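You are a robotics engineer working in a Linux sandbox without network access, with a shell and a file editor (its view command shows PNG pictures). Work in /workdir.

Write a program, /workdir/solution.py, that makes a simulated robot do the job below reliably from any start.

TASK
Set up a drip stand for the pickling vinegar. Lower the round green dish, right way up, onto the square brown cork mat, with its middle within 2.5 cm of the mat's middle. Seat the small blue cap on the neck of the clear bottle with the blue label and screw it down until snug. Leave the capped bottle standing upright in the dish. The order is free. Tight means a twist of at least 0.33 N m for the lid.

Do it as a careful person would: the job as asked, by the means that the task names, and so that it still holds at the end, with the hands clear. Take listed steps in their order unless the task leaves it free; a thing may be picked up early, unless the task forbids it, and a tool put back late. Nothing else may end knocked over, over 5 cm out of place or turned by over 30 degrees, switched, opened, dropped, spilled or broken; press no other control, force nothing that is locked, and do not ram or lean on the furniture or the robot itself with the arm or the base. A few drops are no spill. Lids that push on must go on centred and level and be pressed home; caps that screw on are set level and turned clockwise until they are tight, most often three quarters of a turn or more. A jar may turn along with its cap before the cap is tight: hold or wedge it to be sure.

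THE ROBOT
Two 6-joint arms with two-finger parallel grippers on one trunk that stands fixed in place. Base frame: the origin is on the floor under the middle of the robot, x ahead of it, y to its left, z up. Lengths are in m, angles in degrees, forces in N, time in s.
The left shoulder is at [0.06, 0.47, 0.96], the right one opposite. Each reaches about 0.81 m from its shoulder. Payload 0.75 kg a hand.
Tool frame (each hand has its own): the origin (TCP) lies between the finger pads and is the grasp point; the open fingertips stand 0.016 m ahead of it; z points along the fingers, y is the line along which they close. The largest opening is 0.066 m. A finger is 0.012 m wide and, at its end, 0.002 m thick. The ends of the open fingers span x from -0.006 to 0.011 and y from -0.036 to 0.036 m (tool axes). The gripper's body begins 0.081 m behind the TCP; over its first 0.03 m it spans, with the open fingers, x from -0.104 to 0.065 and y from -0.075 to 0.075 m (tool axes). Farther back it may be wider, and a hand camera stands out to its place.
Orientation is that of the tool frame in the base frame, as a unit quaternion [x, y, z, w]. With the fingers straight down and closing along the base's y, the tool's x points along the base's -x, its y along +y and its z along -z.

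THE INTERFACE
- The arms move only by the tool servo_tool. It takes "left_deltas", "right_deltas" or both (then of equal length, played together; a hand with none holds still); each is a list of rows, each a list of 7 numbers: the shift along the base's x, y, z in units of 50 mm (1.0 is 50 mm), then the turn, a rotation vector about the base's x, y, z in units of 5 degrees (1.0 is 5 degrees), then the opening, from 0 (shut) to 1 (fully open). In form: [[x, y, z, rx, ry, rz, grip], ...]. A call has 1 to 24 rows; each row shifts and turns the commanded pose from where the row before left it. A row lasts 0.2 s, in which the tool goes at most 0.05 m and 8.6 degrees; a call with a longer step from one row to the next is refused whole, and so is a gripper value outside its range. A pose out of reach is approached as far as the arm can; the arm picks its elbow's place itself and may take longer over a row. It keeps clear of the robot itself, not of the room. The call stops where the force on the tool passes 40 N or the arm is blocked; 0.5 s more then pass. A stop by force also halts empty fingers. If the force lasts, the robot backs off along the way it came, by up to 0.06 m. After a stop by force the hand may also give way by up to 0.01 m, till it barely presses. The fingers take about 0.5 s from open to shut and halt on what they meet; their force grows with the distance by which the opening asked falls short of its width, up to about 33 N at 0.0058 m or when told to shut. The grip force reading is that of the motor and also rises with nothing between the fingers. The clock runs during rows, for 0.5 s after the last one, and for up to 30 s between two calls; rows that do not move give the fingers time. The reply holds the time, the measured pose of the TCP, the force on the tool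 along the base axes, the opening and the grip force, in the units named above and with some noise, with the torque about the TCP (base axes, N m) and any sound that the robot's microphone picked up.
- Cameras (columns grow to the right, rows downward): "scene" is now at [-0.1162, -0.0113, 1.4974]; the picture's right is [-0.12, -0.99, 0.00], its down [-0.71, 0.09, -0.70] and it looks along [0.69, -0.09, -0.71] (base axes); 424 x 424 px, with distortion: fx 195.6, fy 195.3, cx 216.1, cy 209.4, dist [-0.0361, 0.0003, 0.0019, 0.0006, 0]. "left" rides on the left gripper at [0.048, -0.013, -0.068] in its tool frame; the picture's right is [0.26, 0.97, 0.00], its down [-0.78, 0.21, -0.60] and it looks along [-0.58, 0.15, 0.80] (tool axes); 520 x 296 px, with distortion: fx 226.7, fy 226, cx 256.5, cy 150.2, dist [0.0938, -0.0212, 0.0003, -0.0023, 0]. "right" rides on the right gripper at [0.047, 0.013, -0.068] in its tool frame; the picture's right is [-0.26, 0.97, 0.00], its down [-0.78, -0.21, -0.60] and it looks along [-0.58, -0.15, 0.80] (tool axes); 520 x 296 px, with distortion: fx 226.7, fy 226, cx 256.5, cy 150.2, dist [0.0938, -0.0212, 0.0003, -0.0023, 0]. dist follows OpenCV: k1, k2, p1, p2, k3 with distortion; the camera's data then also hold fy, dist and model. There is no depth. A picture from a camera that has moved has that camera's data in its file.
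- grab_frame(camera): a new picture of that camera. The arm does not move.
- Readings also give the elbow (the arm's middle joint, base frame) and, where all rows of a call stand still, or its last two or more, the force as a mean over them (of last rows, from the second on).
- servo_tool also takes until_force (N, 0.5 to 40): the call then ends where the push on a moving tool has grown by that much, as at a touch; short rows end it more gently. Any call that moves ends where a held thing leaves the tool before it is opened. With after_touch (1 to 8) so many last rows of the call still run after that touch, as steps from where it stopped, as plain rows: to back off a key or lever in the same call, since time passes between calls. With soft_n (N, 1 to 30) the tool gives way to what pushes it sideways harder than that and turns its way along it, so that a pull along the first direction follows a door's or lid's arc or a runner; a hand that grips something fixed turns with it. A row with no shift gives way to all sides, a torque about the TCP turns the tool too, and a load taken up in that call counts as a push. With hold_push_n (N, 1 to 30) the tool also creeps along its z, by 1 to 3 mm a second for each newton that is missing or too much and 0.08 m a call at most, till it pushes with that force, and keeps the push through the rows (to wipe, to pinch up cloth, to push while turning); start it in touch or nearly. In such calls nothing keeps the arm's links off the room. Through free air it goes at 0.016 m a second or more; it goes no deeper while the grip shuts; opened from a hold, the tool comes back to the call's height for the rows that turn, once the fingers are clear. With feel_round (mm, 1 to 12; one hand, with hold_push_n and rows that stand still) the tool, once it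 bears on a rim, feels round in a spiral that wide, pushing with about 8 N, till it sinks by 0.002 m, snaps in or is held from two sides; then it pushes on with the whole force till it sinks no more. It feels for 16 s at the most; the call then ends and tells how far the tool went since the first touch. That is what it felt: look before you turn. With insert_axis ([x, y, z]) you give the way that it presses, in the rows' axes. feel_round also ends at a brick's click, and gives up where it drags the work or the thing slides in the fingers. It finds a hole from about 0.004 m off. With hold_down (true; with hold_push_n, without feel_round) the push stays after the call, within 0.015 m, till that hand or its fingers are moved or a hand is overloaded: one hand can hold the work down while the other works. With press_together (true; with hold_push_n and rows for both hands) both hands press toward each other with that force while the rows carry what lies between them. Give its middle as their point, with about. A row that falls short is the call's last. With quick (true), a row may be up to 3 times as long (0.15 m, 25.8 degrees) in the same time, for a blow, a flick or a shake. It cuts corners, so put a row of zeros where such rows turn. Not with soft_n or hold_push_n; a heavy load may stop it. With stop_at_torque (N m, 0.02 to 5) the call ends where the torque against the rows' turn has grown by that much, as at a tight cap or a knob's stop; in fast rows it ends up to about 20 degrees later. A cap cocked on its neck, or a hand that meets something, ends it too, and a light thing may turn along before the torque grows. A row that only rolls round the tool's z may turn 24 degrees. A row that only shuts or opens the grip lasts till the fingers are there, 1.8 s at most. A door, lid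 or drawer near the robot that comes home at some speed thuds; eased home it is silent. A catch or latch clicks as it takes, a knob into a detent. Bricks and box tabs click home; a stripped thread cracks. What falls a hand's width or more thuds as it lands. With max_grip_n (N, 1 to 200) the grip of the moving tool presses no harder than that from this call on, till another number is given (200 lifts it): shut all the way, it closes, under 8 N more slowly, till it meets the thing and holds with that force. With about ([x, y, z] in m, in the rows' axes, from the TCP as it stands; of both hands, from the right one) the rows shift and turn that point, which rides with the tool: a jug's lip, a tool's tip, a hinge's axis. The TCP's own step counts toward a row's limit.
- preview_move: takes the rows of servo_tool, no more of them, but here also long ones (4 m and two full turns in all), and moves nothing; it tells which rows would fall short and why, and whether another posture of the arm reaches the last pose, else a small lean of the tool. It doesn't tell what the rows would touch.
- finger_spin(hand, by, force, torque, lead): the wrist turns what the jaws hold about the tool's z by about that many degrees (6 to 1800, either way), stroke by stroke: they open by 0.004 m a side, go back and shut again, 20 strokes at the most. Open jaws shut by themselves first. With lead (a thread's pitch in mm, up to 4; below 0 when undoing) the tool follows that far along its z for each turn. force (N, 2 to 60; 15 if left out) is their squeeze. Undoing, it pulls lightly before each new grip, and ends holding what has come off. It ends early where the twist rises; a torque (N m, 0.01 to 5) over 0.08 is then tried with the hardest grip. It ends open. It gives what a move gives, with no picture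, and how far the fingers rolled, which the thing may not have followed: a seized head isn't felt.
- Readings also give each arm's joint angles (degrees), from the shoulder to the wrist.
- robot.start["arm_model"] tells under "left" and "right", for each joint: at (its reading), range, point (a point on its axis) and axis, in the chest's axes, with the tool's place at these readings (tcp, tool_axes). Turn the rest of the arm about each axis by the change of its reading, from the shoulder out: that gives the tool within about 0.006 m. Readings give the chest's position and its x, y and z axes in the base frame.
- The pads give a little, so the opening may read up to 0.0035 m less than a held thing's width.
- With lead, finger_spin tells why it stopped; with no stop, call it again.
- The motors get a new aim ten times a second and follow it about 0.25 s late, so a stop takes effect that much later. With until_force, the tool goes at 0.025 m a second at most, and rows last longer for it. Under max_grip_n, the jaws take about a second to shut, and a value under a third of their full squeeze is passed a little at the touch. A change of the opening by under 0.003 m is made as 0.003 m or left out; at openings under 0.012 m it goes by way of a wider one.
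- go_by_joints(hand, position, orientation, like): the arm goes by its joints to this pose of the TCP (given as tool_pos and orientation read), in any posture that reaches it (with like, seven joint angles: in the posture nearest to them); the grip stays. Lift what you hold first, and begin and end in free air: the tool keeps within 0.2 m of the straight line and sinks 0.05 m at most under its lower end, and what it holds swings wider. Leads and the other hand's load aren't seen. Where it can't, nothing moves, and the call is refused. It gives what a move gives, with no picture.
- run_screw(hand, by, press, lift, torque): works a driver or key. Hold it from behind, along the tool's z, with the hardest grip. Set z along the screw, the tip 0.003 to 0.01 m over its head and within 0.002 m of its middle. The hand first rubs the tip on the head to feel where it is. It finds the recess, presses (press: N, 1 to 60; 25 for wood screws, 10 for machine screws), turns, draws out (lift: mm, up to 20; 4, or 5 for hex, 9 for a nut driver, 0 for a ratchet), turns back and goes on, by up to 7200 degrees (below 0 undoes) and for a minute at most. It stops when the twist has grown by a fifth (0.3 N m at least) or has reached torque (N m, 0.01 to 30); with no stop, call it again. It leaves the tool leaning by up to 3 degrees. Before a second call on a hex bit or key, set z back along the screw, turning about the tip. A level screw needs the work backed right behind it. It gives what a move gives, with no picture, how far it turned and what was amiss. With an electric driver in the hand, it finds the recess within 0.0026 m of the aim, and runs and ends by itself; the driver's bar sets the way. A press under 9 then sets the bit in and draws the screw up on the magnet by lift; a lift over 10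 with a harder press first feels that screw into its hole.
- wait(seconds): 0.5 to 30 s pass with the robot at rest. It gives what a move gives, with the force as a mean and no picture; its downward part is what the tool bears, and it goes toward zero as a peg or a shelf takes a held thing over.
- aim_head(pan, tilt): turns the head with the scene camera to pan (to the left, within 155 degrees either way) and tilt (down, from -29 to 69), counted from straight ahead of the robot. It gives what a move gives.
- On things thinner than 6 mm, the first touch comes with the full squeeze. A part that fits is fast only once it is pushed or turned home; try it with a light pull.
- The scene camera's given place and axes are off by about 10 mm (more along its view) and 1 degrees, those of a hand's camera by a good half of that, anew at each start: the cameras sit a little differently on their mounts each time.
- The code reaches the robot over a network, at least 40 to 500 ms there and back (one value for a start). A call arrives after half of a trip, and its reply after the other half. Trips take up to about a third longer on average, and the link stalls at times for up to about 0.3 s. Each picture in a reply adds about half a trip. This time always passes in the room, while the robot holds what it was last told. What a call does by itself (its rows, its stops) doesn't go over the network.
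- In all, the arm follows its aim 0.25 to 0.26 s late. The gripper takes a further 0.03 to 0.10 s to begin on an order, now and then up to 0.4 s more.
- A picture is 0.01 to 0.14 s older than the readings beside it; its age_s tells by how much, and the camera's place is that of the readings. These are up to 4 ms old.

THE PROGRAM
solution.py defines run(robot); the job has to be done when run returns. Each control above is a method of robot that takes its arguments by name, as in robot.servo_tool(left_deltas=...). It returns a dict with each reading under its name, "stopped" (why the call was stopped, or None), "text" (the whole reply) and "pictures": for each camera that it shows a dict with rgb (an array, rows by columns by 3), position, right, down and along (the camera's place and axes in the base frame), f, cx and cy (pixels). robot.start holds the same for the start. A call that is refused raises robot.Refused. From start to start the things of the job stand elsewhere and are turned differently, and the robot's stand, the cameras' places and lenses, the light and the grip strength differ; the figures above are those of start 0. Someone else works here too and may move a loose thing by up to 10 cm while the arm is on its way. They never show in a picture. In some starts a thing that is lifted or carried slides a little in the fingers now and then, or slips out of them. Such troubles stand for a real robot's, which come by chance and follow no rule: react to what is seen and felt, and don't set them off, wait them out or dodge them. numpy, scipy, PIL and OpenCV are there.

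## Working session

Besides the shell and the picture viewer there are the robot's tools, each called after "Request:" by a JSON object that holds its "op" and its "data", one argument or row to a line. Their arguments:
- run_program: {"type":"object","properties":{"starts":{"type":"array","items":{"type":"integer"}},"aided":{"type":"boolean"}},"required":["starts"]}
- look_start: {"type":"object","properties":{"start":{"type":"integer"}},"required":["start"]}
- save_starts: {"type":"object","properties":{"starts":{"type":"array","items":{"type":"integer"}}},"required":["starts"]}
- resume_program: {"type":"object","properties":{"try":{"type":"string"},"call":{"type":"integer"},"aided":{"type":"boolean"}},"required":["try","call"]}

Start 0 reads:
t: 0.0
left_tool_pos: [0.3007, 0.4699, 1.1578]
left_orientation: [0.002, 1.0, 0.001, -0.003]
left_ft_force: [0.5, 0.9, -0.1]
left_moment: [-0.03, 0.0, -0.03]
left_gripper_width: 0.0661
left_grasp_force: 0.0
left_joint angles: [0.1, -19.2, 0.0, 90.9, -0.1, 108.9, -0.2]
left_elbow: [0.0171, 0.47, 1.263]
right_tool_pos: [0.3001, -0.4703, 1.1585]
right_orientation: [0.0, 1.0, -0.001, -0.002]
right_ft_force: [0.3, 0.3, -0.4]
right_moment: [0.01, 0.03, 0.0]
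right_gripper_width: 0.0661
right_grasp_force: 0.0
right_joint angles: [0.0, -19.3, 0.0, 90.8, -0.1, 108.9, -0.1]
right_elbow: [0.0169, -0.47, 1.263]
chest position: [-0.0001, -0.0, 0.96]
chest axes: [[1.0, 0.0, 0.0], [0.0, 1.0, 0.0], [0.0, 0.0, 1.0]]
head pan, tilt: [-7.1, 45.6]
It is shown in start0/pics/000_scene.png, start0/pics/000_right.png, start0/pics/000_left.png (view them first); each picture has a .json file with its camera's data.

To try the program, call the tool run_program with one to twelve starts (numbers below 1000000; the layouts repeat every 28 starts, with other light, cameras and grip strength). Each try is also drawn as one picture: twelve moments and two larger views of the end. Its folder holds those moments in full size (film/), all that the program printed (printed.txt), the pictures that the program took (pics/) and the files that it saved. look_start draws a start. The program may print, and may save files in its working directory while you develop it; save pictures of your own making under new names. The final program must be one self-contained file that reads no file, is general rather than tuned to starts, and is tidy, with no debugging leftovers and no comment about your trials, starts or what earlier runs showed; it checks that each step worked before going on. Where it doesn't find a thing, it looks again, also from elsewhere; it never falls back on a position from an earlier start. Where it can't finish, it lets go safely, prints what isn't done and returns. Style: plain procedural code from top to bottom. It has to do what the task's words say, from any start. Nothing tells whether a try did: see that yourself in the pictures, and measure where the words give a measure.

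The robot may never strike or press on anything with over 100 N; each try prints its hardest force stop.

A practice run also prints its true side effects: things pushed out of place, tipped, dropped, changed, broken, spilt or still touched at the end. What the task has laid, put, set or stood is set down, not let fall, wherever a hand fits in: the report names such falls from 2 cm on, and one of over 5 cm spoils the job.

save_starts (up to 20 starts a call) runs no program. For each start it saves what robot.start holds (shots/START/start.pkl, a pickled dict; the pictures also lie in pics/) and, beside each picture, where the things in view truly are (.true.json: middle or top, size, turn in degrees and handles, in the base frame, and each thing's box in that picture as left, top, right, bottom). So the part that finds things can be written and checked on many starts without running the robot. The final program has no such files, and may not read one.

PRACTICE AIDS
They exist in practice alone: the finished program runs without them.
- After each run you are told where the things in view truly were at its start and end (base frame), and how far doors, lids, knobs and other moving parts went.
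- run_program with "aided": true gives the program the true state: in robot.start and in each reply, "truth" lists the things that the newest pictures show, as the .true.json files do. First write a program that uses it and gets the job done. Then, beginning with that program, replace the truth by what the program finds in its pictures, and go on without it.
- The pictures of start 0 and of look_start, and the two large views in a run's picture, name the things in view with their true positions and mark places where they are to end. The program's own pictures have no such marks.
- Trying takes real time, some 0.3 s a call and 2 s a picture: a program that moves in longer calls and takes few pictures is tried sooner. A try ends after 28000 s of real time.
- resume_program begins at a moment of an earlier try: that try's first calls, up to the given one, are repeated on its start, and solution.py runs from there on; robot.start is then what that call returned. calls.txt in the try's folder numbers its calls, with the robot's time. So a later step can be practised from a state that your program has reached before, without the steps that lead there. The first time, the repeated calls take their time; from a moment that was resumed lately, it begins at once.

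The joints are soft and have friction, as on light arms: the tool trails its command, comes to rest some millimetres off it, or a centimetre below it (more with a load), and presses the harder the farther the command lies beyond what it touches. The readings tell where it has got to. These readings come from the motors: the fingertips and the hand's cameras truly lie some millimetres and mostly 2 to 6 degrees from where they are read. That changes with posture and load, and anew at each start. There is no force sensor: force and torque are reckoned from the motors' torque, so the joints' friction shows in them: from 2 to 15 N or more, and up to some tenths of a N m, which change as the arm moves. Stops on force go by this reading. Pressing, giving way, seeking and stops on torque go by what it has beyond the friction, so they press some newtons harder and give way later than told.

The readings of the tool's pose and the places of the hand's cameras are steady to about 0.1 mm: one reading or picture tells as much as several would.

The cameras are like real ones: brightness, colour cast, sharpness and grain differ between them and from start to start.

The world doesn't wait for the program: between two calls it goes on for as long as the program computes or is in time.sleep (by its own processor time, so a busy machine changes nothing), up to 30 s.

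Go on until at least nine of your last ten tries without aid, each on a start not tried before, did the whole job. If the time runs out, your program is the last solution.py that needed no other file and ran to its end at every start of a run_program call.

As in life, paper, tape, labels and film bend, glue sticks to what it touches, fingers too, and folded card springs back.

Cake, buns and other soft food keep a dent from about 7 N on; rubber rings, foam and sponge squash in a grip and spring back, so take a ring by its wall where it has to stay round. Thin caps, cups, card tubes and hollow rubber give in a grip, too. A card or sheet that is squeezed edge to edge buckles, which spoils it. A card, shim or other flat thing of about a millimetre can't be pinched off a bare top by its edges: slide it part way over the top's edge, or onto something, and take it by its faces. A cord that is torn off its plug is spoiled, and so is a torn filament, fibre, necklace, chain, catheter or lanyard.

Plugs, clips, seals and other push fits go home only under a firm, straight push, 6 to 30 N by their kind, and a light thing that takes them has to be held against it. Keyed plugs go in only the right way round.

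```bash
cd /workdir; ls -laR . | head -60; cat start0/pics/*.json; nproc; python3 -c "import cv2, scipy, numpy; print(cv2.__version__, scipy.__version__, numpy.__version__)"
```

```text
.:
total 16
drwxr-xr-x  4 agent agent 4096 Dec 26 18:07 .
drwxr-xr-x 22 root  root  4096 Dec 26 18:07 ..
drwxr-xr-x  2 agent agent 4096 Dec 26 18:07 pics
drwxr-xr-x  3 agent agent 4096 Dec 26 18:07 start0

./pics:
total 8
drwxr-xr-x 2 agent agent 4096 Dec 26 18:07 .
drwxr-xr-x 4 agent agent 4096 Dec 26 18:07 ..

./start0:
total 12
drwxr-xr-x 3 agent agent 4096 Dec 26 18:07 .
drwxr-xr-x 4 agent agent 4096 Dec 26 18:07 ..
drwxr-xr-x 2 agent agent 4096 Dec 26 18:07 pics

./start0/pics:
total 748
drwxr-xr-x 2 agent agent   4096 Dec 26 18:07 .
drwxr-xr-x 3 agent agent   4096 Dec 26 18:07 ..
-rw-r--r-- 1 agent agent    276 Jan  1  1970 000_left.json
-rw-r--r-- 1 agent agent 223314 Jan  1  1970 000_left.png
-rw-r--r-- 1 agent agent    279 Jan  1  1970 000_right.json
-rw-r--r-- 1 agent agent 241703 Jan  1  1970 000_right.png
-rw-r--r-- 1 agent agent    279 Jan  1  1970 000_scene.json
-rw-r--r-- 1 agent agent 270749 Jan  1  1970 000_scene.png
{"position": [0.2537, 0.456, 1.2264], "right": [-0.2517, 0.9678, 0.0042], "down": [0.7818, 0.2007, 0.5905], "along": [0.5705, 0.1519, -0.8071], "f": 226.7, "cx": 256.5, "cy": 150.2, "fy": 226.0, "dist": [0.0938, -0.0212, 0.0003, -0.0023, 0], "model": "radial", "age_s": 0.107}{"position": [0.2526, -0.458, 1.2271], "right": [0.2577, 0.9662, -0.0026], "down": [0.7793, -0.2063, 0.5918], "along": [0.5712, -0.1544, -0.8062], "f": 226.7, "cx": 256.5, "cy": 150.2, "fy": 226.0, "dist": [0.0938, -0.0212, 0.0003, -0.0023, 0], "model": "radial", "age_s": 0.118}{"position": [-0.1162, -0.0113, 1.4974], "right": [-0.1237, -0.9923, 0.0], "down": [-0.7084, 0.0883, -0.7003],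 "along": [0.6949, -0.0867, -0.7139], "f": 195.6, "cx": 216.1, "cy": 209.4, "fy": 195.3, "dist": [-0.0361, 0.0003, 0.0019, 0.0006, 0], "model": "radial", "age_s": 0.107}2
4.12.0 1.16.1 2.3.5
```

View /workdir/start0/pics/000_scene.png

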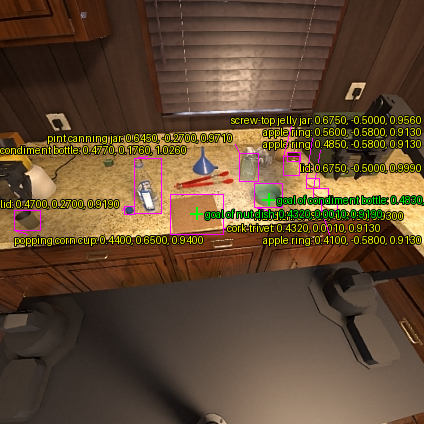

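View /workdir/start0/pics/000_right.png

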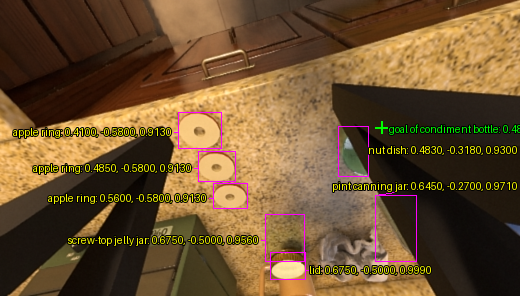

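View /workdir/start0/pics/000_left.png

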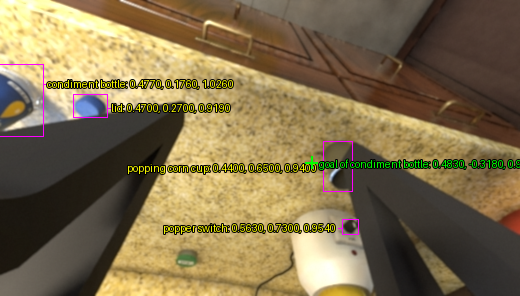

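Request:
{"op": "save_starts", "data": {
  "starts": [0,1,2,3,4,5,6,7,8,9,10,11,12,13,14,15,16,17,18,19]
}}

```text
shots/0: start.pkl, pics/000_scene.true.json, pics/000_right.true.json, pics/000_left.true.json
shots/1: start.pkl, pics/000_scene.true.json, pics/000_right.true.json, pics/000_left.true.json
shots/2: start.pkl, pics/000_scene.true.json, pics/000_right.true.json, pics/000_left.true.json
shots/3: start.pkl, pics/000_scene.true.json, pics/000_right.true.json, pics/000_left.true.json
shots/4: start.pkl, pics/000_scene.true.json, pics/000_right.true.json, pics/000_left.true.json
shots/5: start.pkl, pics/000_scene.true.json, pics/000_right.true.json, pics/000_left.true.json
shots/6: start.pkl, pics/000_scene.true.json, pics/000_right.true.json, pics/000_left.true.json
shots/7: start.pkl, pics/000_scene.true.json, pics/000_right.true.json, pics/000_left.true.json
shots/8: start.pkl, pics/000_scene.true.json, pics/000_right.true.json, pics/000_left.true.json
shots/9: start.pkl, pics/000_scene.true.json, pics/000_right.true.json, pics/000_left.true.json
shots/10: start.pkl, pics/000_scene.true.json, pics/000_right.true.json, pics/000_left.true.json
shots/11: start.pkl, pics/000_scene.true.json, pics/000_right.true.json, pics/000_left.true.json
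shots/12: start.pkl, pics/000_scene.true.json, pics/000_right.true.json, pics/000_left.true.json
shots/13: start.pkl, pics/000_scene.true.json, pics/000_right.true.json, pics/000_left.true.json
shots/14: start.pkl, pics/000_scene.true.json, pics/000_right.true.json, pics/000_left.true.json
shots/15: start.pkl, pics/000_scene.true.json, pics/000_right.true.json, pics/000_left.true.json
shots/16: start.pkl, pics/000_scene.true.json, pics/000_right.true.json, pics/000_left.true.json
shots/17: start.pkl, pics/000_scene.true.json, pics/000_right.true.json, pics/000_left.true.json
shots/18: start.pkl, pics/000_scene.true.json, pics/000_right.true.json, pics/000_left.true.json
shots/19: start.pkl, pics/000_scene.true.json, pics/000_right.true.json, pics/000_left.true.json
```

```bash
cd /workdir; ls -R shots | head -40; cat shots/0/pics/*.true.json
```

```text
shots:
0
1
10
11
12
13
14
15
16
17
18
19
2
3
4
5
6
7
8
9

shots/0:
pics
start.pkl

shots/0/pics:
000_left.json
000_left.png
000_left.true.json
000_right.json
000_right.png
000_right.true.json
000_scene.json
000_scene.png
000_scene.true.json

shots/1:
pics
start.pkl
{"time_s": 0.0, "things": [{"name": "nut dish", "centre": [0.483, -0.318, 0.93], "size": [0.12, 0.114, 0.041], "yaw": -47.0, "tilt": 0, "foot_top_z": [0.91, 0.951]}, {"name": "cork trivet", "centre": [0.432, 0.001, 0.913], "size": [0.19, 0.19, 0.006], "yaw": 5.0, "tilt": 0, "foot_top_z": [0.91, 0.916]}, {"name": "condiment bottle", "centre": [0.477, 0.176, 1.026], "size": [0.066, 0.066, 0.233], "yaw": -175.0, "tilt": 0, "foot_top_z": [0.91, 1.143], "box": [-27, 64, 43, 136]}, {"name": "nut dish", "top": [0.483, -0.318, 0.914], "size": [0.076, 0.076], "yaw": -47.0}, {"name": "apple ring", "centre": [0.41, -0.58, 0.913], "size": [0.063, 0.064, 0.006], "yaw": -90.0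, "tilt": 0, "foot_top_z": [0.91, 0.916]}, {"name": "popping corn cup", "centre": [0.44, 0.65, 0.94], "size": [0.056, 0.053, 0.06], "yaw": -90.0, "tilt": 0, "foot_top_z": [0.91, 0.97], "box": [323, 141, 352, 191]}, {"name": "apple ring", "centre": [0.485, -0.58, 0.913], "size": [0.063, 0.064, 0.006], "yaw": -90.0, "tilt": 0, "foot_top_z": [0.91, 0.916]}, {"name": "lid", "centre": [0.47, 0.27, 0.919], "size": [0.032, 0.032, 0.018], "yaw": -90.0, "tilt": 0, "foot_top_z": [0.91, 0.928], "box": [73, 94, 107, 117]}, {"name": "apple ring", "centre": [0.56, -0.58, 0.913], "size": [0.063, 0.064, 0.006], "yaw": -90.0, "tilt": 0, "foot_top_z": [0.91, 0.916]}, {"name": "lid", "centre": [0.675, -0.5, 0.999], "size": [0.061, 0.061, 0.015], "yaw": -90.0, "tilt": 0, "foot_top_z": [0.991, 1.006]}, {"name": "popper switch", "centre": [0.563, 0.73, 0.954], "handles": [[0.561, 0.73, 0.954]], "moves": "turns", "axis": [1.0, 0.0, 0.0], "pivot": [0.573, 0.73, 0.954], "now": 0.0, "shut_open": [0.0, 60.0], "box": [342, 219, 358, 234]}, {"name": "screw-top jelly jar", "centre": [0.675, -0.5, 0.956], "size": [0.072, 0.072, 0.093], "yaw": -90.0, "tilt": 0, "foot_top_z": [0.91, 1.003]}, {"name": "pint canning jar", "centre": [0.645, -0.27, 0.971], "size": [0.08, 0.08, 0.122], "yaw": -90.0, "tilt": 0, "foot_top_z": [0.91, 1.032]}]}{"time_s": 0.0, "things": [{"name": "nut dish", "centre": [0.483, -0.318, 0.93], "size": [0.12, 0.114, 0.041], "yaw": -47.0, "tilt": 0, "foot_top_z": [0.91, 0.951], "box": [338, 126, 368, 176]}, {"name": "cork trivet", "centre": [0.432, 0.001, 0.913], "size": [0.19, 0.19, 0.006], "yaw": 5.0, "tilt": 0, "foot_top_z": [0.91, 0.916]}, {"name": "condiment bottle", "centre": [0.477, 0.176, 1.026], "size": [0.066, 0.066, 0.233], "yaw": -175.0, "tilt": 0, "foot_top_z": [0.91, 1.143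]}, {"name": "nut dish", "top": [0.483, -0.318, 0.914], "size": [0.076, 0.076], "yaw": -47.0}, {"name": "apple ring", "centre": [0.41, -0.58, 0.913], "size": [0.063, 0.064, 0.006], "yaw": -90.0, "tilt": 0, "foot_top_z": [0.91, 0.916], "box": [178, 112, 221, 148]}, {"name": "popping corn cup", "centre": [0.44, 0.65, 0.94], "size": [0.056, 0.053, 0.06], "yaw": -90.0, "tilt": 0, "foot_top_z": [0.91, 0.97]}, {"name": "apple ring", "centre": [0.485, -0.58, 0.913], "size": [0.063, 0.064, 0.006], "yaw": -90.0, "tilt": 0, "foot_top_z": [0.91, 0.916], "box": [198, 151, 235, 181]}, {"name": "lid", "centre": [0.47, 0.27, 0.919], "size": [0.032, 0.032, 0.018], "yaw": -90.0, "tilt": 0, "foot_top_z": [0.91, 0.928]}, {"name": "apple ring", "centre": [0.56, -0.58, 0.913], "size": [0.063, 0.064, 0.006], "yaw": -90.0, "tilt": 0, "foot_top_z": [0.91, 0.916], "box": [213, 183, 247, 208]}, {"name": "lid", "centre": [0.675, -0.5, 0.999], "size": [0.061, 0.061, 0.015], "yaw": -90.0, "tilt": 0, "foot_top_z": [0.991, 1.006], "box": [270, 252, 305, 279]}, {"name": "popper switch", "centre": [0.563, 0.73, 0.954], "handles": [[0.561, 0.73, 0.954]], "moves": "turns", "axis": [1.0, 0.0, 0.0], "pivot": [0.573, 0.73, 0.954], "now": 0.0, "shut_open": [0.0, 60.0]}, {"name": "screw-top jelly jar", "centre": [0.675, -0.5, 0.956], "size": [0.072, 0.072, 0.093], "yaw": -90.0, "tilt": 0, "foot_top_z": [0.91, 1.003], "box": [265, 214, 304, 261]}, {"name": "pint canning jar", "centre": [0.645, -0.27, 0.971], "size": [0.08, 0.08, 0.122], "yaw": -90.0, "tilt": 0, "foot_top_z": [0.91, 1.032], "box": [375, 195, 416, 261]}]}{"time_s": 0.0, "things": [{"name": "nut dish", "centre": [0.483, -0.318, 0.93], "size": [0.12, 0.114, 0.041], "yaw": -47.0, "tilt": 0, "foot_top_z": [0.91, 0.951], "box": [254, 183, 282, 207]},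 {"name": "cork trivet", "centre": [0.432, 0.001, 0.913], "size": [0.19, 0.19, 0.006], "yaw": 5.0, "tilt": 0, "foot_top_z": [0.91, 0.916], "box": [170, 194, 223, 234]}, {"name": "condiment bottle", "centre": [0.477, 0.176, 1.026], "size": [0.066, 0.066, 0.233], "yaw": -175.0, "tilt": 0, "foot_top_z": [0.91, 1.143], "box": [134, 158, 161, 213]}, {"name": "nut dish", "top": [0.483, -0.318, 0.914], "size": [0.076, 0.076], "yaw": -47.0}, {"name": "apple ring", "centre": [0.41, -0.58, 0.913], "size": [0.063, 0.064, 0.006], "yaw": -90.0, "tilt": 0, "foot_top_z": [0.91, 0.916], "box": [321, 199, 337, 210]}, {"name": "popping corn cup", "centre": [0.44, 0.65, 0.94], "size": [0.056, 0.053, 0.06], "yaw": -90.0, "tilt": 0, "foot_top_z": [0.91, 0.97], "box": [14, 210, 40, 230]}, {"name": "apple ring", "centre": [0.485, -0.58, 0.913], "size": [0.063, 0.064, 0.006], "yaw": -90.0, "tilt": 0, "foot_top_z": [0.91, 0.916], "box": [313, 188, 328, 199]}, {"name": "lid", "centre": [0.47, 0.27, 0.919], "size": [0.032, 0.032, 0.018], "yaw": -90.0, "tilt": 0, "foot_top_z": [0.91, 0.928], "box": [124, 206, 134, 214]}, {"name": "apple ring", "centre": [0.56, -0.58, 0.913], "size": [0.063, 0.064, 0.006], "yaw": -90.0, "tilt": 0, "foot_top_z": [0.91, 0.916], "box": [306, 178, 319, 188]}, {"name": "lid", "centre": [0.675, -0.5, 0.999], "size": [0.061, 0.061, 0.015], "yaw": -90.0, "tilt": 0, "foot_top_z": [0.991, 1.006], "box": [287, 152, 300, 161]}, {"name": "popper switch", "centre": [0.563, 0.73, 0.954], "handles": [[0.561, 0.73, 0.954]], "moves": "turns", "axis": [1.0, 0.0, 0.0], "pivot": [0.573, 0.73, 0.954], "now": 0.0, "shut_open": [0.0, 60.0]}, {"name": "screw-top jelly jar", "centre": [0.675, -0.5, 0.956], "size": [0.072, 0.072, 0.093], "yaw": -90.0, "tilt": 0, "foot_top_z": [0.91, 1.003], "box":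 [283, 156, 299, 175]}, {"name": "pint canning jar", "centre": [0.645, -0.27, 0.971], "size": [0.08, 0.08, 0.122], "yaw": -90.0, "tilt": 0, "foot_top_z": [0.91, 1.032], "box": [239, 153, 258, 181]}]}
```

Request:
{"op": "save_starts", "data": {
  "starts": [20,21,22,23,24,25,26,27,28,29,30,31,32,33,34,35,36,37,38,39]
}}

```text
shots/20: start.pkl, pics/000_scene.true.json, pics/000_right.true.json, pics/000_left.true.json
shots/21: start.pkl, pics/000_scene.true.json, pics/000_right.true.json, pics/000_left.true.json
shots/22: start.pkl, pics/000_scene.true.json, pics/000_right.true.json, pics/000_left.true.json
shots/23: start.pkl, pics/000_scene.true.json, pics/000_right.true.json, pics/000_left.true.json
shots/24: start.pkl, pics/000_scene.true.json, pics/000_right.true.json, pics/000_left.true.json
shots/25: start.pkl, pics/000_scene.true.json, pics/000_right.true.json, pics/000_left.true.json
shots/26: start.pkl, pics/000_scene.true.json, pics/000_right.true.json, pics/000_left.true.json
shots/27: start.pkl, pics/000_scene.true.json, pics/000_right.true.json, pics/000_left.true.json
shots/28: start.pkl, pics/000_scene.true.json, pics/000_right.true.json, pics/000_left.true.json
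shots/29: start.pkl, pics/000_scene.true.json, pics/000_right.true.json, pics/000_left.true.json
shots/30: start.pkl, pics/000_scene.true.json, pics/000_right.true.json, pics/000_left.true.json
shots/31: start.pkl, pics/000_scene.true.json, pics/000_right.true.json, pics/000_left.true.json
shots/32: start.pkl, pics/000_scene.true.json, pics/000_right.true.json, pics/000_left.true.json
shots/33: start.pkl, pics/000_scene.true.json, pics/000_right.true.json, pics/000_left.true.json
shots/34: start.pkl, pics/000_scene.true.json, pics/000_right.true.json, pics/000_left.true.json
shots/35: start.pkl, pics/000_scene.true.json, pics/000_right.true.json, pics/000_left.true.json
shots/36: start.pkl, pics/000_scene.true.json, pics/000_right.true.json, pics/000_left.true.json
shots/37: start.pkl, pics/000_scene.true.json, pics/000_right.true.json, pics/000_left.true.json
shots/38: start.pkl, pics/000_scene.true.json, pics/000_right.true.json, pics/000_left.true.json
shots/39: start.pkl, pics/000_scene.true.json, pics/000_right.true.json, pics/000_left.true.json
```

```bash
cd /workdir; cat > show.py <<'E'
import pickle, json, numpy as np
s=pickle.load(open('shots/0/start.pkl','rb'))
for k,v in s.items():
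    if k=='pictures':
        for c,p in v.items(): print(c,{a:(b.shape if a=='rgb' else b) for a,b in p.items()})
    else: print(k,':',v)
for i in range(40):
    s=pickle.load(open(f'shots/{i}/start.pkl','rb'))
    t=json.load(open(f'shots/{i}/pics/000_scene.true.json'))['things']
    print(i, s['head pan, tilt'], s['pictures']['scene']['position'], s['chest position'], s['left_tool_pos'], s['right_tool_pos'])
    for o in t:
        if 'centre' in o and 'size' in o and (o['name'] in('nut dish','cork trivet','condiment bottle') or (o['name']=='lid' and o['size'][0]<0.04)):
            print('   ',o['name'],o['centre'],o['size'],o['yaw'],o['foot_top_z'])
E
python3 show.py
```

```text
stopped : None
text : t: 0.0
left_tool_pos: [0.3007, 0.4699, 1.1578]
left_orientation: [0.002, 1.0, 0.001, -0.003]
left_ft_force: [0.5, 0.9, -0.1]
left_moment: [-0.03, 0.0, -0.03]
left_gripper_width: 0.0661
left_grasp_force: 0.0
left_joint angles: [0.1, -19.2, 0.0, 90.9, -0.1, 108.9, -0.2]
left_elbow: [0.0171, 0.47, 1.263]
right_tool_pos: [0.3001, -0.4703, 1.1585]
right_orientation: [0.0, 1.0, -0.001, -0.002]
right_ft_force: [0.3, 0.3, -0.4]
right_moment: [0.01, 0.03, 0.0]
right_gripper_width: 0.0661
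right_grasp_force: 0.0
right_joint angles: [0.0, -19.3, 0.0, 90.8, -0.1, 108.9, -0.1]
right_elbow: [0.0169, -0.47, 1.263]
chest position: [-0.0001, -0.0, 0.96]
chest axes: [[1.0, 0.0, 0.0], [0.0, 1.0, 0.0], [0.0, 0.0, 1.0]]
head pan, tilt: [-7.1, 45.6]
t : 0.0
left_tool_pos : [0.3007, 0.4699, 1.1578]
left_orientation : [0.002, 1.0, 0.001, -0.003]
left_ft_force : [0.5, 0.9, -0.1]
left_moment : [-0.03, 0.0, -0.03]
left_gripper_width : 0.0661
left_grasp_force : 0.0
left_joint angles : [0.1, -19.2, 0.0, 90.9, -0.1, 108.9, -0.2]
left_elbow : [0.0171, 0.47, 1.263]
right_tool_pos : [0.3001, -0.4703, 1.1585]
right_orientation : [0.0, 1.0, -0.001, -0.002]
right_ft_force : [0.3, 0.3, -0.4]
right_moment : [0.01, 0.03, 0.0]
right_gripper_width : 0.0661
right_grasp_force : 0.0
right_joint angles : [0.0, -19.3, 0.0, 90.8, -0.1, 108.9, -0.1]
right_elbow : [0.0169, -0.47, 1.263]
chest position : [-0.0001, -0.0, 0.96]
chest axes : [[1.0, 0.0, 0.0], [0.0, 1.0, 0.0], [0.0, 0.0, 1.0]]
head pan, tilt : [-7.1, 45.6]
scene {'position': array([-0.1162, -0.0113,  1.4974]), 'right': array([-0.1237, -0.9923,  0.    ]), 'down': array([-0.7084,  0.0883, -0.7003]), 'along': array([ 0.6949, -0.0867, -0.7139]), 'f': 195.6, 'cx': 216.1, 'cy': 209.4, 'fy': 195.3, 'dist': array([-0.0361,  0.0003,  0.0019,  0.0006,  0.    ]), 'model': 'radial', 'age_s': 0.107, 'rgb': (424, 424, 3)}
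right {'position': array([ 0.2526, -0.458 ,  1.2271]), 'right': array([ 0.2577,  0.9662, -0.0026]), 'down': array([ 0.7793, -0.2063,  0.5918]), 'along': array([ 0.5712, -0.1544, -0.8062]), 'f': 226.7, 'cx': 256.5, 'cy': 150.2, 'fy': 226.0, 'dist': array([ 0.0938, -0.0212,  0.0003, -0.0023,  0.    ]), 'model': 'radial', 'age_s': 0.118, 'rgb': (296, 520, 3)}
left {'position': array([0.2537, 0.456 , 1.2264]), 'right': array([-0.2517,  0.9678,  0.0042]), 'down': array([0.7818, 0.2007, 0.5905]), 'along': array([ 0.5705,  0.1519, -0.8071]), 'f': 226.7, 'cx': 256.5, 'cy': 150.2, 'fy': 226.0, 'dist': array([ 0.0938, -0.0212,  0.0003, -0.0023,  0.    ]), 'model': 'radial', 'age_s': 0.107, 'rgb': (296, 520, 3)}
arm_model : {'left': {'at': [0.08, -19.25, 0.0, 90.86, -0.11, 108.87, -0.16], 'range': [[-175.0, 175.0], [-104.0, 70.0], [0.0, 0.0], [2.0, 178.0], [-175.0, 175.0], [-105.0, 126.0], [-175.0, 175.0]], 'point': [[0.06, 0.47, -0.0481], [0.06, 0.47, 0.0], [0.06, 0.47, 0.0], [0.0173, 0.4701, 0.3029], [0.2071, 0.4698, 0.3659], [0.302, 0.4697, 0.3975], [0.3011, 0.4698, 0.2928]], 'axis': [[0.0, 0.0, -1.0], [0.0014, 1.0, 0.0], [0.0, 0.0, 0.0], [0.0014, 1.0, 0.0], [-0.9489, 0.0013, -0.3154], [0.0008, 1.0, 0.0018], [0.0085, -0.0018, 1.0]], 'slides': [False, False, False, False, False, False, False], 'tcp': [0.3004, 0.47, 0.1978], 'tool_axes': [[-1.0, 0.0028, 0.0077], [0.0028, 1.0, 0.0018], [-0.0077, 0.0018, -1.0]]}, 'right': {'at': [-0.02, -19.32, 0.0, 90.77, -0.07, 108.9, -0.07], 'range': [[-175.0, 175.0], [-104.0, 70.0], [0.0, 0.0], [2.0, 178.0], [-175.0, 175.0], [-105.0, 126.0], [-175.0, 175.0]], 'point': [[0.06, -0.47, -0.0481], [0.06, -0.47, 0.0], [0.06, -0.47, 0.0], [0.017, -0.47, 0.3028], [0.2066, -0.4701, 0.3664], [0.3014, -0.4701, 0.3982], [0.3007, -0.4702, 0.2935]], 'axis': [[0.0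, 0.0, 1.0], [0.0004, 1.0, 0.0], [0.0, 0.0, 0.0], [0.0004, 1.0, 0.0], [0.948, -0.0004, 0.3181], [0.0008, 1.0, -0.0011], [-0.0062, -0.0011, -1.0]], 'slides': [False, False, False, False, False, False, False], 'tcp': [0.3002, -0.4703, 0.1985], 'tool_axes': [[-1.0, 0.0003, 0.0054], [0.0003, 1.0, -0.0011], [-0.0054, -0.0011, -1.0]]}}
0 [-7.1, 45.6] [-0.1162 -0.0113  1.4974] [-0.0001, -0.0, 0.96] [0.3007, 0.4699, 1.1578] [0.3001, -0.4703, 1.1585]
    nut dish [0.483, -0.318, 0.93] [0.12, 0.114, 0.041] -47.0 [0.91, 0.951]
    cork trivet [0.432, 0.001, 0.913] [0.19, 0.19, 0.006] 5.0 [0.91, 0.916]
    condiment bottle [0.477, 0.176, 1.026] [0.066, 0.066, 0.233] -175.0 [0.91, 1.143]
    lid [0.47, 0.27, 0.919] [0.032, 0.032, 0.018] -90.0 [0.91, 0.928]
1 [-2.3, 45.8] [-0.1159 -0.0036  1.497 ] [0.0002, -0.0, 0.9601] [0.3003, 0.4698, 1.1579] [0.3006, -0.4699, 1.1582]
    nut dish [0.382, -0.25, 0.93] [0.12, 0.114, 0.041] -105.0 [0.91, 0.951]
    cork trivet [0.365, -0.006, 0.913] [0.19, 0.19, 0.006] -78.0 [0.91, 0.916]
    condiment bottle [0.488, 0.182, 1.026] [0.066, 0.066, 0.233] 120.0 [0.91, 1.143]
    lid [0.37, 0.27, 0.919] [0.032, 0.032, 0.018] -90.0 [0.91, 0.928]
2 [-0.9, 33.4] [-0.1055 -0.0017  1.5181] [-0.0002, 0.0002, 0.96] [0.3006, 0.4703, 1.1582] [0.3003, -0.4703, 1.1583]
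    nut dish [0.525, -0.243, 0.93] [0.12, 0.114, 0.041] -109.0 [0.91, 0.951]
    cork trivet [0.435, 0.045, 0.913] [0.19, 0.19, 0.006] -158.0 [0.91, 0.916]
    condiment bottle [0.534, 0.215, 1.026] [0.066, 0.066, 0.233] 89.0 [0.91, 1.143]
    lid [0.42, 0.27, 0.919] [0.032, 0.032, 0.018] -90.0 [0.91, 0.928]
3 [-4.5, 41.0] [-0.1116 -0.0076  1.5049] [0.0001, 0.0001, 0.9599] [0.3006, 0.4703, 1.1581] [0.3007, -0.4694, 1.1584]
    nut dish [0.373, -0.295, 0.93] [0.12, 0.114, 0.041] -74.0 [0.91, 0.951]
    cork trivet [0.403, 0.007, 0.913] [0.19, 0.19, 0.006] -87.0 [0.91, 0.916]
    condiment bottle [0.441, 0.186, 1.026] [0.066, 0.066, 0.233] -110.0 [0.91, 1.143]
    lid [0.42, 0.32, 0.919] [0.032, 0.032, 0.018] -90.0 [0.91, 0.928]
4 [-12.8, 45.8] [-0.118  -0.0203  1.4971] [-0.0001, 0.0001, 0.9599] [0.3006, 0.4704, 1.1577] [0.3002, -0.4704, 1.1583]
    nut dish [0.358, -0.371, 0.93] [0.12, 0.114, 0.041] -114.0 [0.91, 0.951]
    cork trivet [0.438, -0.051, 0.913] [0.19, 0.19, 0.006] -84.0 [0.91, 0.916]
    condiment bottle [0.374, 0.13, 1.026] [0.066, 0.066, 0.233] 22.0 [0.91, 1.143]
    lid [0.37, 0.22, 0.919] [0.032, 0.032, 0.018] -90.0 [0.91, 0.928]
5 [-5.3, 45.4] [-0.1158 -0.0085  1.4977] [0.0, -0.0001, 0.96] [0.3005, 0.4701, 1.1586] [0.3006, -0.4706, 1.1581]
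    nut dish [0.368, -0.274, 0.93] [0.12, 0.114, 0.041] 82.0 [0.91, 0.951]
    cork trivet [0.329, -0.07, 0.913] [0.19, 0.19, 0.006] -90.0 [0.91, 0.916]
    condiment bottle [0.391, 0.142, 1.026] [0.066, 0.066, 0.233] -158.0 [0.91, 1.143]
    lid [0.37, 0.22, 0.919] [0.032, 0.032, 0.018] -90.0 [0.91, 0.928]
6 [-5.3, 44.2] [-0.1147 -0.0085  1.4997] [0.0001, -0.0002, 0.9598] [0.3004, 0.4696, 1.1579] [0.3006, -0.4701, 1.1587]
    nut dish [0.447, -0.317, 0.93] [0.12, 0.114, 0.041] 39.0 [0.91, 0.951]
    cork trivet [0.406, -0.061, 0.913] [0.19, 0.19, 0.006] 82.0 [0.91, 0.916]
    condiment bottle [0.372, 0.109, 1.026] [0.066, 0.066, 0.233] 14.0 [0.91, 1.143]
    lid [0.42, 0.22, 0.919] [0.032, 0.032, 0.018] -90.0 [0.91, 0.928]
7 [2.6, 52.6] [-0.1234  0.0038  1.4866] [-0.0, -0.0, 0.9599] [0.3003, 0.47, 1.1579] [0.3007, -0.4698, 1.1582]
    nut dish [0.45, -0.229, 0.93] [0.12, 0.114, 0.041] -17.0 [0.91, 0.951]
    cork trivet [0.385, -0.013, 0.913] [0.19, 0.19, 0.006] -123.0 [0.91, 0.916]
    condiment bottle [0.302, 0.172, 1.026] [0.066, 0.066, 0.233] 3.0 [0.91, 1.143]
    lid [0.37, 0.32, 0.919] [0.032, 0.032, 0.018] -90.0 [0.91, 0.928]
8 [-2.2, 44.3] [-0.1107 -0.0038  1.4959] [-0.0, -0.0001, 0.96] [0.3004, 0.4697, 1.1579] [0.3003, -0.4697, 1.1585]
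    nut dish [0.439, -0.198, 0.93] [0.12, 0.114, 0.041] -24.0 [0.91, 0.951]
    cork trivet [0.436, 0.082, 0.913] [0.19, 0.19, 0.006] -88.0 [0.91, 0.916]
    condiment bottle [0.524, 0.271, 1.026] [0.066, 0.066, 0.233] 60.0 [0.91, 1.143]
    lid [0.42, 0.32, 0.919] [0.032, 0.032, 0.018] -90.0 [0.91, 0.928]
9 [5.9, 42.1] [-0.1128  0.0098  1.5031] [0.0, 0.0001, 0.96] [0.3008, 0.4704, 1.1588] [0.3007, -0.4701, 1.1579]
    nut dish [0.376, -0.2, 0.93] [0.12, 0.114, 0.041] -1.0 [0.91, 0.951]
    cork trivet [0.372, 0.06, 0.913] [0.19, 0.19, 0.006] -93.0 [0.91, 0.916]
    condiment bottle [0.474, 0.296, 1.026] [0.066, 0.066, 0.233] -112.0 [0.91, 1.143]
    lid [0.37, 0.27, 0.919] [0.032, 0.032, 0.018] -90.0 [0.91, 0.928]
10 [-8.2, 52.1] [-0.1236 -0.0121  1.4875] [0.0001, -0.0001, 0.96] [0.3003, 0.4698, 1.158] [0.3004, -0.4699, 1.1587]
    nut dish [0.409, -0.317, 0.93] [0.12, 0.114, 0.041] 129.0 [0.91, 0.951]
    cork trivet [0.351, -0.102, 0.913] [0.19, 0.19, 0.006] -79.0 [0.91, 0.916]
    condiment bottle [0.293, 0.152, 1.026] [0.066, 0.066, 0.233] -162.0 [0.91, 1.143]
    lid [0.37, 0.27, 0.919] [0.032, 0.032, 0.018] -90.0 [0.91, 0.928]
11 [-2.8, 35.5] [-0.107  -0.0048  1.5143] [0.0002, -0.0001, 0.9599] [0.3005, 0.4705, 1.1577] [0.3008, -0.4697, 1.1583]
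    nut dish [0.385, -0.248, 0.93] [0.12, 0.114, 0.041] -85.0 [0.91, 0.951]
    cork trivet [0.39, -0.025, 0.913] [0.19, 0.19, 0.006] -84.0 [0.91, 0.916]
    condiment bottle [0.387, 0.176, 1.026] [0.066, 0.066, 0.233] -28.0 [0.91, 1.143]
    lid [0.37, 0.27, 0.919] [0.032, 0.032, 0.018] -90.0 [0.91, 0.928]
12 [1.3, 39.2] [-0.1098  0.0022  1.508 ] [-0.0001, 0.0, 0.96] [0.3004, 0.47, 1.1584] [0.3004, -0.4704, 1.158]
    nut dish [0.385, -0.245, 0.93] [0.12, 0.114, 0.041] 155.0 [0.91, 0.951]
    cork trivet [0.426, -0.049, 0.913] [0.19, 0.19, 0.006] 90.0 [0.91, 0.916]
    condiment bottle [0.382, 0.153, 1.026] [0.066, 0.066, 0.233] 132.0 [0.91, 1.143]
    lid [0.37, 0.32, 0.919] [0.032, 0.032, 0.018] -90.0 [0.91, 0.928]
13 [-5.3, 54.9] [-0.1265 -0.0074  1.4833] [0.0001, -0.0002, 0.96] [0.3001, 0.4702, 1.158] [0.3005, -0.4699, 1.1583]
    nut dish [0.363, -0.313, 0.93] [0.12, 0.114, 0.041] 80.0 [0.91, 0.951]
    cork trivet [0.444, -0.02, 0.913] [0.19, 0.19, 0.006] -90.0 [0.91, 0.916]
    condiment bottle [0.345, 0.185, 1.026] [0.066, 0.066, 0.233] -29.0 [0.91, 1.143]
    lid [0.37, 0.27, 0.919] [0.032, 0.032, 0.018] -90.0 [0.91, 0.928]
14 [2.5, 43.7] [-0.1139  0.0041  1.5004] [-0.0001, -0.0001, 0.9601] [0.3004, 0.4702, 1.1585] [0.3006, -0.4704, 1.1582]
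    nut dish [0.54, -0.202, 0.93] [0.12, 0.114, 0.041] 165.0 [0.91, 0.951]
    cork trivet [0.473, 0.001, 0.913] [0.19, 0.19, 0.006] -86.0 [0.91, 0.916]
    condiment bottle [0.599, 0.233, 1.026] [0.066, 0.066, 0.233] 104.0 [0.91, 1.143]
    lid [0.47, 0.27, 0.919] [0.032, 0.032, 0.018] -90.0 [0.91, 0.928]
15 [-1.7, 34.8] [-0.1065 -0.003   1.5155] [-0.0002, -0.0, 0.9601] [0.3003, 0.4699, 1.1584] [0.3005, -0.4702, 1.1583]
    nut dish [0.315, -0.236, 0.93] [0.12, 0.114, 0.041] -92.0 [0.91, 0.951]
    cork trivet [0.427, -0.065, 0.913] [0.19, 0.19, 0.006] -88.0 [0.91, 0.916]
    condiment bottle [0.405, 0.13, 1.026] [0.066, 0.066, 0.233] -19.0 [0.91, 1.143]
    lid [0.37, 0.27, 0.919] [0.032, 0.032, 0.018] -90.0 [0.91, 0.928]
16 [4.8, 38.9] [-0.1099  0.0082  1.5085] [0.0001, 0.0, 0.9599] [0.3003, 0.47, 1.1581] [0.3005, -0.4698, 1.1581]
    nut dish [0.426, -0.157, 0.93] [0.12, 0.114, 0.041] -127.0 [0.91, 0.951]
    cork trivet [0.388, 0.03, 0.913] [0.19, 0.19, 0.006] -90.0 [0.91, 0.916]
    condiment bottle [0.461, 0.188, 1.026] [0.066, 0.066, 0.233] -107.0 [0.91, 1.143]
    lid [0.42, 0.32, 0.919] [0.032, 0.032, 0.018] -90.0 [0.91, 0.928]
17 [-6.2, 48.2] [-0.1189 -0.0095  1.4933] [0.0001, 0.0, 0.9601] [0.3, 0.4698, 1.1582] [0.3003, -0.4698, 1.1586]
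    nut dish [0.45, -0.262, 0.93] [0.12, 0.114, 0.041] -139.0 [0.91, 0.951]
    cork trivet [0.419, 0.007, 0.913] [0.19, 0.19, 0.006] -94.0 [0.91, 0.916]
    condiment bottle [0.346, 0.167, 1.026] [0.066, 0.066, 0.233] 141.0 [0.91, 1.143]
    lid [0.42, 0.22, 0.919] [0.032, 0.032, 0.018] -90.0 [0.91, 0.928]
18 [-4.5, 46.8] [-0.1172 -0.0071  1.4955] [0.0002, -0.0003, 0.9601] [0.3003, 0.4698, 1.1582] [0.3006, -0.4697, 1.1579]
    nut dish [0.396, -0.248, 0.93] [0.12, 0.114, 0.041] 126.0 [0.91, 0.951]
    cork trivet [0.406, -0.011, 0.913] [0.19, 0.19, 0.006] -3.0 [0.91, 0.916]
    condiment bottle [0.382, 0.192, 1.026] [0.066, 0.066, 0.233] -76.0 [0.91, 1.143]
    lid [0.42, 0.27, 0.919] [0.032, 0.032, 0.018] -90.0 [0.91, 0.928]
19 [-7.2, 50.6] [-0.1216 -0.0107  1.4896] [-0.0, -0.0001, 0.9599] [0.3004, 0.4699, 1.158] [0.3007, -0.4703, 1.158]
    nut dish [0.313, -0.328, 0.93] [0.12, 0.114, 0.041] 169.0 [0.91, 0.951]
    cork trivet [0.404, -0.066, 0.913] [0.19, 0.19, 0.006] -83.0 [0.91, 0.916]
    condiment bottle [0.294, 0.146, 1.026] [0.066, 0.066, 0.233] 151.0 [0.91, 1.143]
    lid [0.37, 0.27, 0.919] [0.032, 0.032, 0.018] -90.0 [0.91, 0.928]
20 [-8.5, 52.3] [-0.1238 -0.0124  1.4872] [0.0001, 0.0001, 0.9599] [0.3008, 0.4701, 1.1581] [0.3007, -0.4699, 1.1585]
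    nut dish [0.337, -0.312, 0.93] [0.12, 0.114, 0.041] -42.0 [0.91, 0.951]
    cork trivet [0.344, -0.105, 0.913] [0.19, 0.19, 0.006] -82.0 [0.91, 0.916]
    condiment bottle [0.397, 0.093, 1.026] [0.066, 0.066, 0.233] -151.0 [0.91, 1.143]
    lid [0.37, 0.22, 0.919] [0.032, 0.032, 0.018] -90.0 [0.91, 0.928]
21 [-16.6, 48.5] [-0.1223 -0.0253  1.4928] [-0.0, -0.0, 0.9601] [0.3, 0.4703, 1.1584] [0.3006, -0.4698, 1.1583]
    nut dish [0.376, -0.373, 0.93] [0.12, 0.114, 0.041] 149.0 [0.91, 0.951]
    cork trivet [0.378, -0.162, 0.913] [0.19, 0.19, 0.006] 88.0 [0.91, 0.916]
    condiment bottle [0.461, 0.04, 1.026] [0.066, 0.066, 0.233] -117.0 [0.91, 1.143]
    lid [0.37, 0.17, 0.919] [0.032, 0.032, 0.018] -90.0 [0.91, 0.928]
22 [-5.9, 51.3] [-0.1223 -0.0088  1.4886] [-0.0, -0.0, 0.9599] [0.3005, 0.4698, 1.1578] [0.3004, -0.4697, 1.1584]
    nut dish [0.409, -0.293, 0.93] [0.12, 0.114, 0.041] 159.0 [0.91, 0.951]
    cork trivet [0.407, 0.024, 0.913] [0.19, 0.19, 0.006] 91.0 [0.91, 0.916]
    condiment bottle [0.404, 0.198, 1.026] [0.066, 0.066, 0.233] 88.0 [0.91, 1.143]
    lid [0.37, 0.27, 0.919] [0.032, 0.032, 0.018] -90.0 [0.91, 0.928]
23 [-1.0, 47.6] [-0.1177 -0.0015  1.4942] [-0.0002, -0.0002, 0.96] [0.3003, 0.47, 1.1585] [0.3007, -0.4703, 1.1588]
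    nut dish [0.49, -0.226, 0.93] [0.12, 0.114, 0.041] 142.0 [0.91, 0.951]
    cork trivet [0.425, 0.03, 0.913] [0.19, 0.19, 0.006] 173.0 [0.91, 0.916]
    condiment bottle [0.486, 0.22, 1.026] [0.066, 0.066, 0.233] -177.0 [0.91, 1.143]
    lid [0.42, 0.32, 0.919] [0.032, 0.032, 0.018] -90.0 [0.91, 0.928]
24 [2.8, 39.1] [-0.1098  0.0048  1.5081] [0.0001, 0.0001, 0.96] [0.3001, 0.4699, 1.158] [0.3006, -0.4698, 1.1587]
    nut dish [0.441, -0.243, 0.93] [0.12, 0.114, 0.041] -93.0 [0.91, 0.951]
    cork trivet [0.35, 0.009, 0.913] [0.19, 0.19, 0.006] 5.0 [0.91, 0.916]
    condiment bottle [0.448, 0.268, 1.026] [0.066, 0.066, 0.233] -55.0 [0.91, 1.143]
    lid [0.37, 0.27, 0.919] [0.032, 0.032, 0.018] -90.0 [0.91, 0.928]
25 [-8.7, 49.3] [-0.1205 -0.0133  1.4917] [-0.0001, 0.0001, 0.9601] [0.3002, 0.47, 1.1577] [0.3003, -0.4699, 1.1586]
    nut dish [0.328, -0.313, 0.93] [0.12, 0.114, 0.041] -127.0 [0.91, 0.951]
    cork trivet [0.357, -0.02, 0.913] [0.19, 0.19, 0.006] -90.0 [0.91, 0.916]
    condiment bottle [0.386, 0.147, 1.026] [0.066, 0.066, 0.233] -68.0 [0.91, 1.143]
    lid [0.37, 0.27, 0.919] [0.032, 0.032, 0.018] -90.0 [0.91, 0.928]
26 [-9.9, 38.8] [-0.1109 -0.0167  1.5086] [-0.0, -0.0001, 0.9599] [0.3005, 0.4697, 1.1581] [0.3007, -0.47, 1.1581]
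    nut dish [0.5, -0.266, 0.93] [0.12, 0.114, 0.041] 37.0 [0.91, 0.951]
    cork trivet [0.435, -0.06, 0.913] [0.19, 0.19, 0.006] -80.0 [0.91, 0.916]
    condiment bottle [0.451, 0.144, 1.026] [0.066, 0.066, 0.233] 167.0 [0.91, 1.143]
    lid [0.42, 0.22, 0.919] [0.032, 0.032, 0.018] -90.0 [0.91, 0.928]
27 [-1.8, 36.2] [-0.1075 -0.0032  1.5131] [0.0, 0.0, 0.96] [0.3006, 0.4703, 1.1576] [0.3004, -0.4706, 1.158]
    nut dish [0.418, -0.322, 0.93] [0.12, 0.114, 0.041] -166.0 [0.91, 0.951]
    cork trivet [0.392, -0.091, 0.913] [0.19, 0.19, 0.006] 81.0 [0.91, 0.916]
    condiment bottle [0.524, 0.189, 1.026] [0.066, 0.066, 0.233] -1.0 [0.91, 1.143]
    lid [0.37, 0.27, 0.919] [0.032, 0.032, 0.018] -90.0 [0.91, 0.928]
28 [-9.9, 44.8] [-0.1161 -0.0158  1.4987] [-0.0001, 0.0001, 0.9601] [0.3005, 0.4699, 1.1578] [0.3004, -0.4704, 1.1584]
    nut dish [0.483, -0.318, 0.93] [0.12, 0.114, 0.041] -47.0 [0.91, 0.951]
    cork trivet [0.432, 0.001, 0.913] [0.19, 0.19, 0.006] 5.0 [0.91, 0.916]
    condiment bottle [0.477, 0.176, 1.026] [0.066, 0.066, 0.233] -175.0 [0.91, 1.143]
    lid [0.47, 0.27, 0.919] [0.032, 0.032, 0.018] -90.0 [0.91, 0.928]
29 [-6.1, 44.7] [-0.1153 -0.0097  1.4988] [-0.0, 0.0001, 0.9599] [0.3005, 0.4696, 1.158] [0.3005, -0.4699, 1.1581]
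    nut dish [0.382, -0.25, 0.93] [0.12, 0.114, 0.041] -105.0 [0.91, 0.951]
    cork trivet [0.365, -0.006, 0.913] [0.19, 0.19, 0.006] -78.0 [0.91, 0.916]
    condiment bottle [0.488, 0.182, 1.026] [0.066, 0.066, 0.233] 120.0 [0.91, 1.143]
    lid [0.37, 0.27, 0.919] [0.032, 0.032, 0.018] -90.0 [0.91, 0.928]
30 [3.9, 35.0] [-0.1068  0.0068  1.5151] [0.0001, -0.0001, 0.9601] [0.3006, 0.4705, 1.1582] [0.3003, -0.4703, 1.1582]
    nut dish [0.525, -0.243, 0.93] [0.12, 0.114, 0.041] -109.0 [0.91, 0.951]
    cork trivet [0.435, 0.045, 0.913] [0.19, 0.19, 0.006] -158.0 [0.91, 0.916]
    condiment bottle [0.534, 0.215, 1.026] [0.066, 0.066, 0.233] 89.0 [0.91, 1.143]
    lid [0.42, 0.27, 0.919] [0.032, 0.032, 0.018] -90.0 [0.91, 0.928]
31 [-0.1, 51.2] [-1.2170e-01 -1.0000e-04  1.4887e+00] [-0.0003, 0.0002, 0.9599] [0.3006, 0.4703, 1.1579] [0.3007, -0.4697, 1.1583]
    nut dish [0.373, -0.295, 0.93] [0.12, 0.114, 0.041] -74.0 [0.91, 0.951]
    cork trivet [0.403, 0.007, 0.913] [0.19, 0.19, 0.006] -87.0 [0.91, 0.916]
    condiment bottle [0.441, 0.186, 1.026] [0.066, 0.066, 0.233] -110.0 [0.91, 1.143]
    lid [0.42, 0.32, 0.919] [0.032, 0.032, 0.018] -90.0 [0.91, 0.928]
32 [-11.4, 45.0] [-0.1162 -0.0183  1.4978] [-0.0, -0.0001, 0.9601] [0.3005, 0.4704, 1.1577] [0.3004, -0.4701, 1.1585]
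    nut dish [0.358, -0.371, 0.93] [0.12, 0.114, 0.041] -114.0 [0.91, 0.951]
    cork trivet [0.438, -0.051, 0.913] [0.19, 0.19, 0.006] -84.0 [0.91, 0.916]
    condiment bottle [0.374, 0.13, 1.026] [0.066, 0.066, 0.233] 22.0 [0.91, 1.143]
    lid [0.37, 0.22, 0.919] [0.032, 0.032, 0.018] -90.0 [0.91, 0.928]
33 [-10.9, 46.9] [-0.1185 -0.017   1.4954] [0.0001, -0.0001, 0.96] [0.3003, 0.4701, 1.1585] [0.3005, -0.4706, 1.1583]
    nut dish [0.368, -0.274, 0.93] [0.12, 0.114, 0.041] 82.0 [0.91, 0.951]
    cork trivet [0.329, -0.07, 0.913] [0.19, 0.19, 0.006] -90.0 [0.91, 0.916]
    condiment bottle [0.391, 0.142, 1.026] [0.066, 0.066, 0.233] -158.0 [0.91, 1.143]
    lid [0.37, 0.22, 0.919] [0.032, 0.032, 0.018] -90.0 [0.91, 0.928]
34 [-5.6, 49.7] [-0.1204 -0.0086  1.491 ] [-0.0001, -0.0001, 0.9602] [0.3006, 0.4698, 1.1577] [0.3006, -0.47, 1.1585]
    nut dish [0.447, -0.317, 0.93] [0.12, 0.114, 0.041] 39.0 [0.91, 0.951]
    cork trivet [0.406, -0.061, 0.913] [0.19, 0.19, 0.006] 82.0 [0.91, 0.916]
    condiment bottle [0.372, 0.109, 1.026] [0.066, 0.066, 0.233] 14.0 [0.91, 1.143]
    lid [0.42, 0.22, 0.919] [0.032, 0.032, 0.018] -90.0 [0.91, 0.928]
35 [4.6, 47.3] [-0.1176  0.0072  1.4948] [-0.0, 0.0001, 0.9601] [0.3003, 0.4699, 1.158] [0.3006, -0.4698, 1.1582]
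    nut dish [0.45, -0.229, 0.93] [0.12, 0.114, 0.041] -17.0 [0.91, 0.951]
    cork trivet [0.385, -0.013, 0.913] [0.19, 0.19, 0.006] -123.0 [0.91, 0.916]
    condiment bottle [0.302, 0.172, 1.026] [0.066, 0.066, 0.233] 3.0 [0.91, 1.143]
    lid [0.37, 0.32, 0.919] [0.032, 0.032, 0.018] -90.0 [0.91, 0.928]
36 [-1.0, 33.3] [-0.1055 -0.0018  1.5181] [0.0001, -0.0001, 0.96] [0.3005, 0.4695, 1.1577] [0.3005, -0.4697, 1.1584]
    nut dish [0.439, -0.198, 0.93] [0.12, 0.114, 0.041] -24.0 [0.91, 0.951]
    cork trivet [0.436, 0.082, 0.913] [0.19, 0.19, 0.006] -88.0 [0.91, 0.916]
    condiment bottle [0.524, 0.271, 1.026] [0.066, 0.066, 0.233] 60.0 [0.91, 1.143]
    lid [0.42, 0.32, 0.919] [0.032, 0.032, 0.018] -90.0 [0.91, 0.928]
37 [11.2, 51.5] [-0.1236  0.0166  1.4883] [-0.0003, -0.0001, 0.9599] [0.3004, 0.4702, 1.1583] [0.3004, -0.47, 1.1579]
    nut dish [0.376, -0.2, 0.93] [0.12, 0.114, 0.041] -1.0 [0.91, 0.951]
    cork trivet [0.372, 0.06, 0.913] [0.19, 0.19, 0.006] -93.0 [0.91, 0.916]
    condiment bottle [0.474, 0.296, 1.026] [0.066, 0.066, 0.233] -112.0 [0.91, 1.143]
    lid [0.37, 0.27, 0.919] [0.032, 0.032, 0.018] -90.0 [0.91, 0.928]
38 [-6.1, 51.9] [-0.123  -0.0089  1.4877] [-0.0001, 0.0002, 0.9602] [0.3, 0.4698, 1.1579] [0.3002, -0.47, 1.1583]
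    nut dish [0.409, -0.317, 0.93] [0.12, 0.114, 0.041] 129.0 [0.91, 0.951]
    cork trivet [0.351, -0.102, 0.913] [0.19, 0.19, 0.006] -79.0 [0.91, 0.916]
    condiment bottle [0.293, 0.152, 1.026] [0.066, 0.066, 0.233] -162.0 [0.91, 1.143]
    lid [0.37, 0.27, 0.919] [0.032, 0.032, 0.018] -90.0 [0.91, 0.928]
39 [-0.6, 38.1] [-1.0890e-01 -1.1000e-03  1.5098e+00] [0.0001, -0.0002, 0.96] [0.3004, 0.4706, 1.1579] [0.3007, -0.4697, 1.1583]
    nut dish [0.385, -0.248, 0.93] [0.12, 0.114, 0.041] -85.0 [0.91, 0.951]
    cork trivet [0.39, -0.025, 0.913] [0.19, 0.19, 0.006] -84.0 [0.91, 0.916]
    condiment bottle [0.387, 0.176, 1.026] [0.066, 0.066, 0.233] -28.0 [0.91, 1.143]
    lid [0.37, 0.27, 0.919] [0.032, 0.032, 0.018] -90.0 [0.91, 0.928]
```

```bash
cd /workdir; cat > mont.py <<'E'
import pickle, cv2, numpy as np
for b in range(3):
    ims=[]
    for i in range(b*12,b*12+12):
        s=pickle.load(open(f'shots/{i}/start.pkl','rb'))
        im=s['pictures']['scene']['rgb'][90:300,40:400,::-1].copy()
        im=cv2.resize(im,None,fx=1.7,fy=1.7,interpolation=cv2.INTER_CUBIC)
        cv2.putText(im,str(i),(5,20),0,0.7,(0,255,255),2)
        ims.append(im)
    cv2.imwrite(f'pics/mont{b}.png',np.vstack([np.hstack(ims[r*3:r*3+3]) for r in range(4)]))
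s=pickle.load(open('shots/0/start.pkl','rb'))
cv2.imwrite('pics/s0.png',cv2.resize(s['pictures']['scene']['rgb'][:,:,::-1],None,fx=3,fy=3,interpolation=cv2.INTER_CUBIC))
E
python3 mont.py
```

```text
(no output)
```

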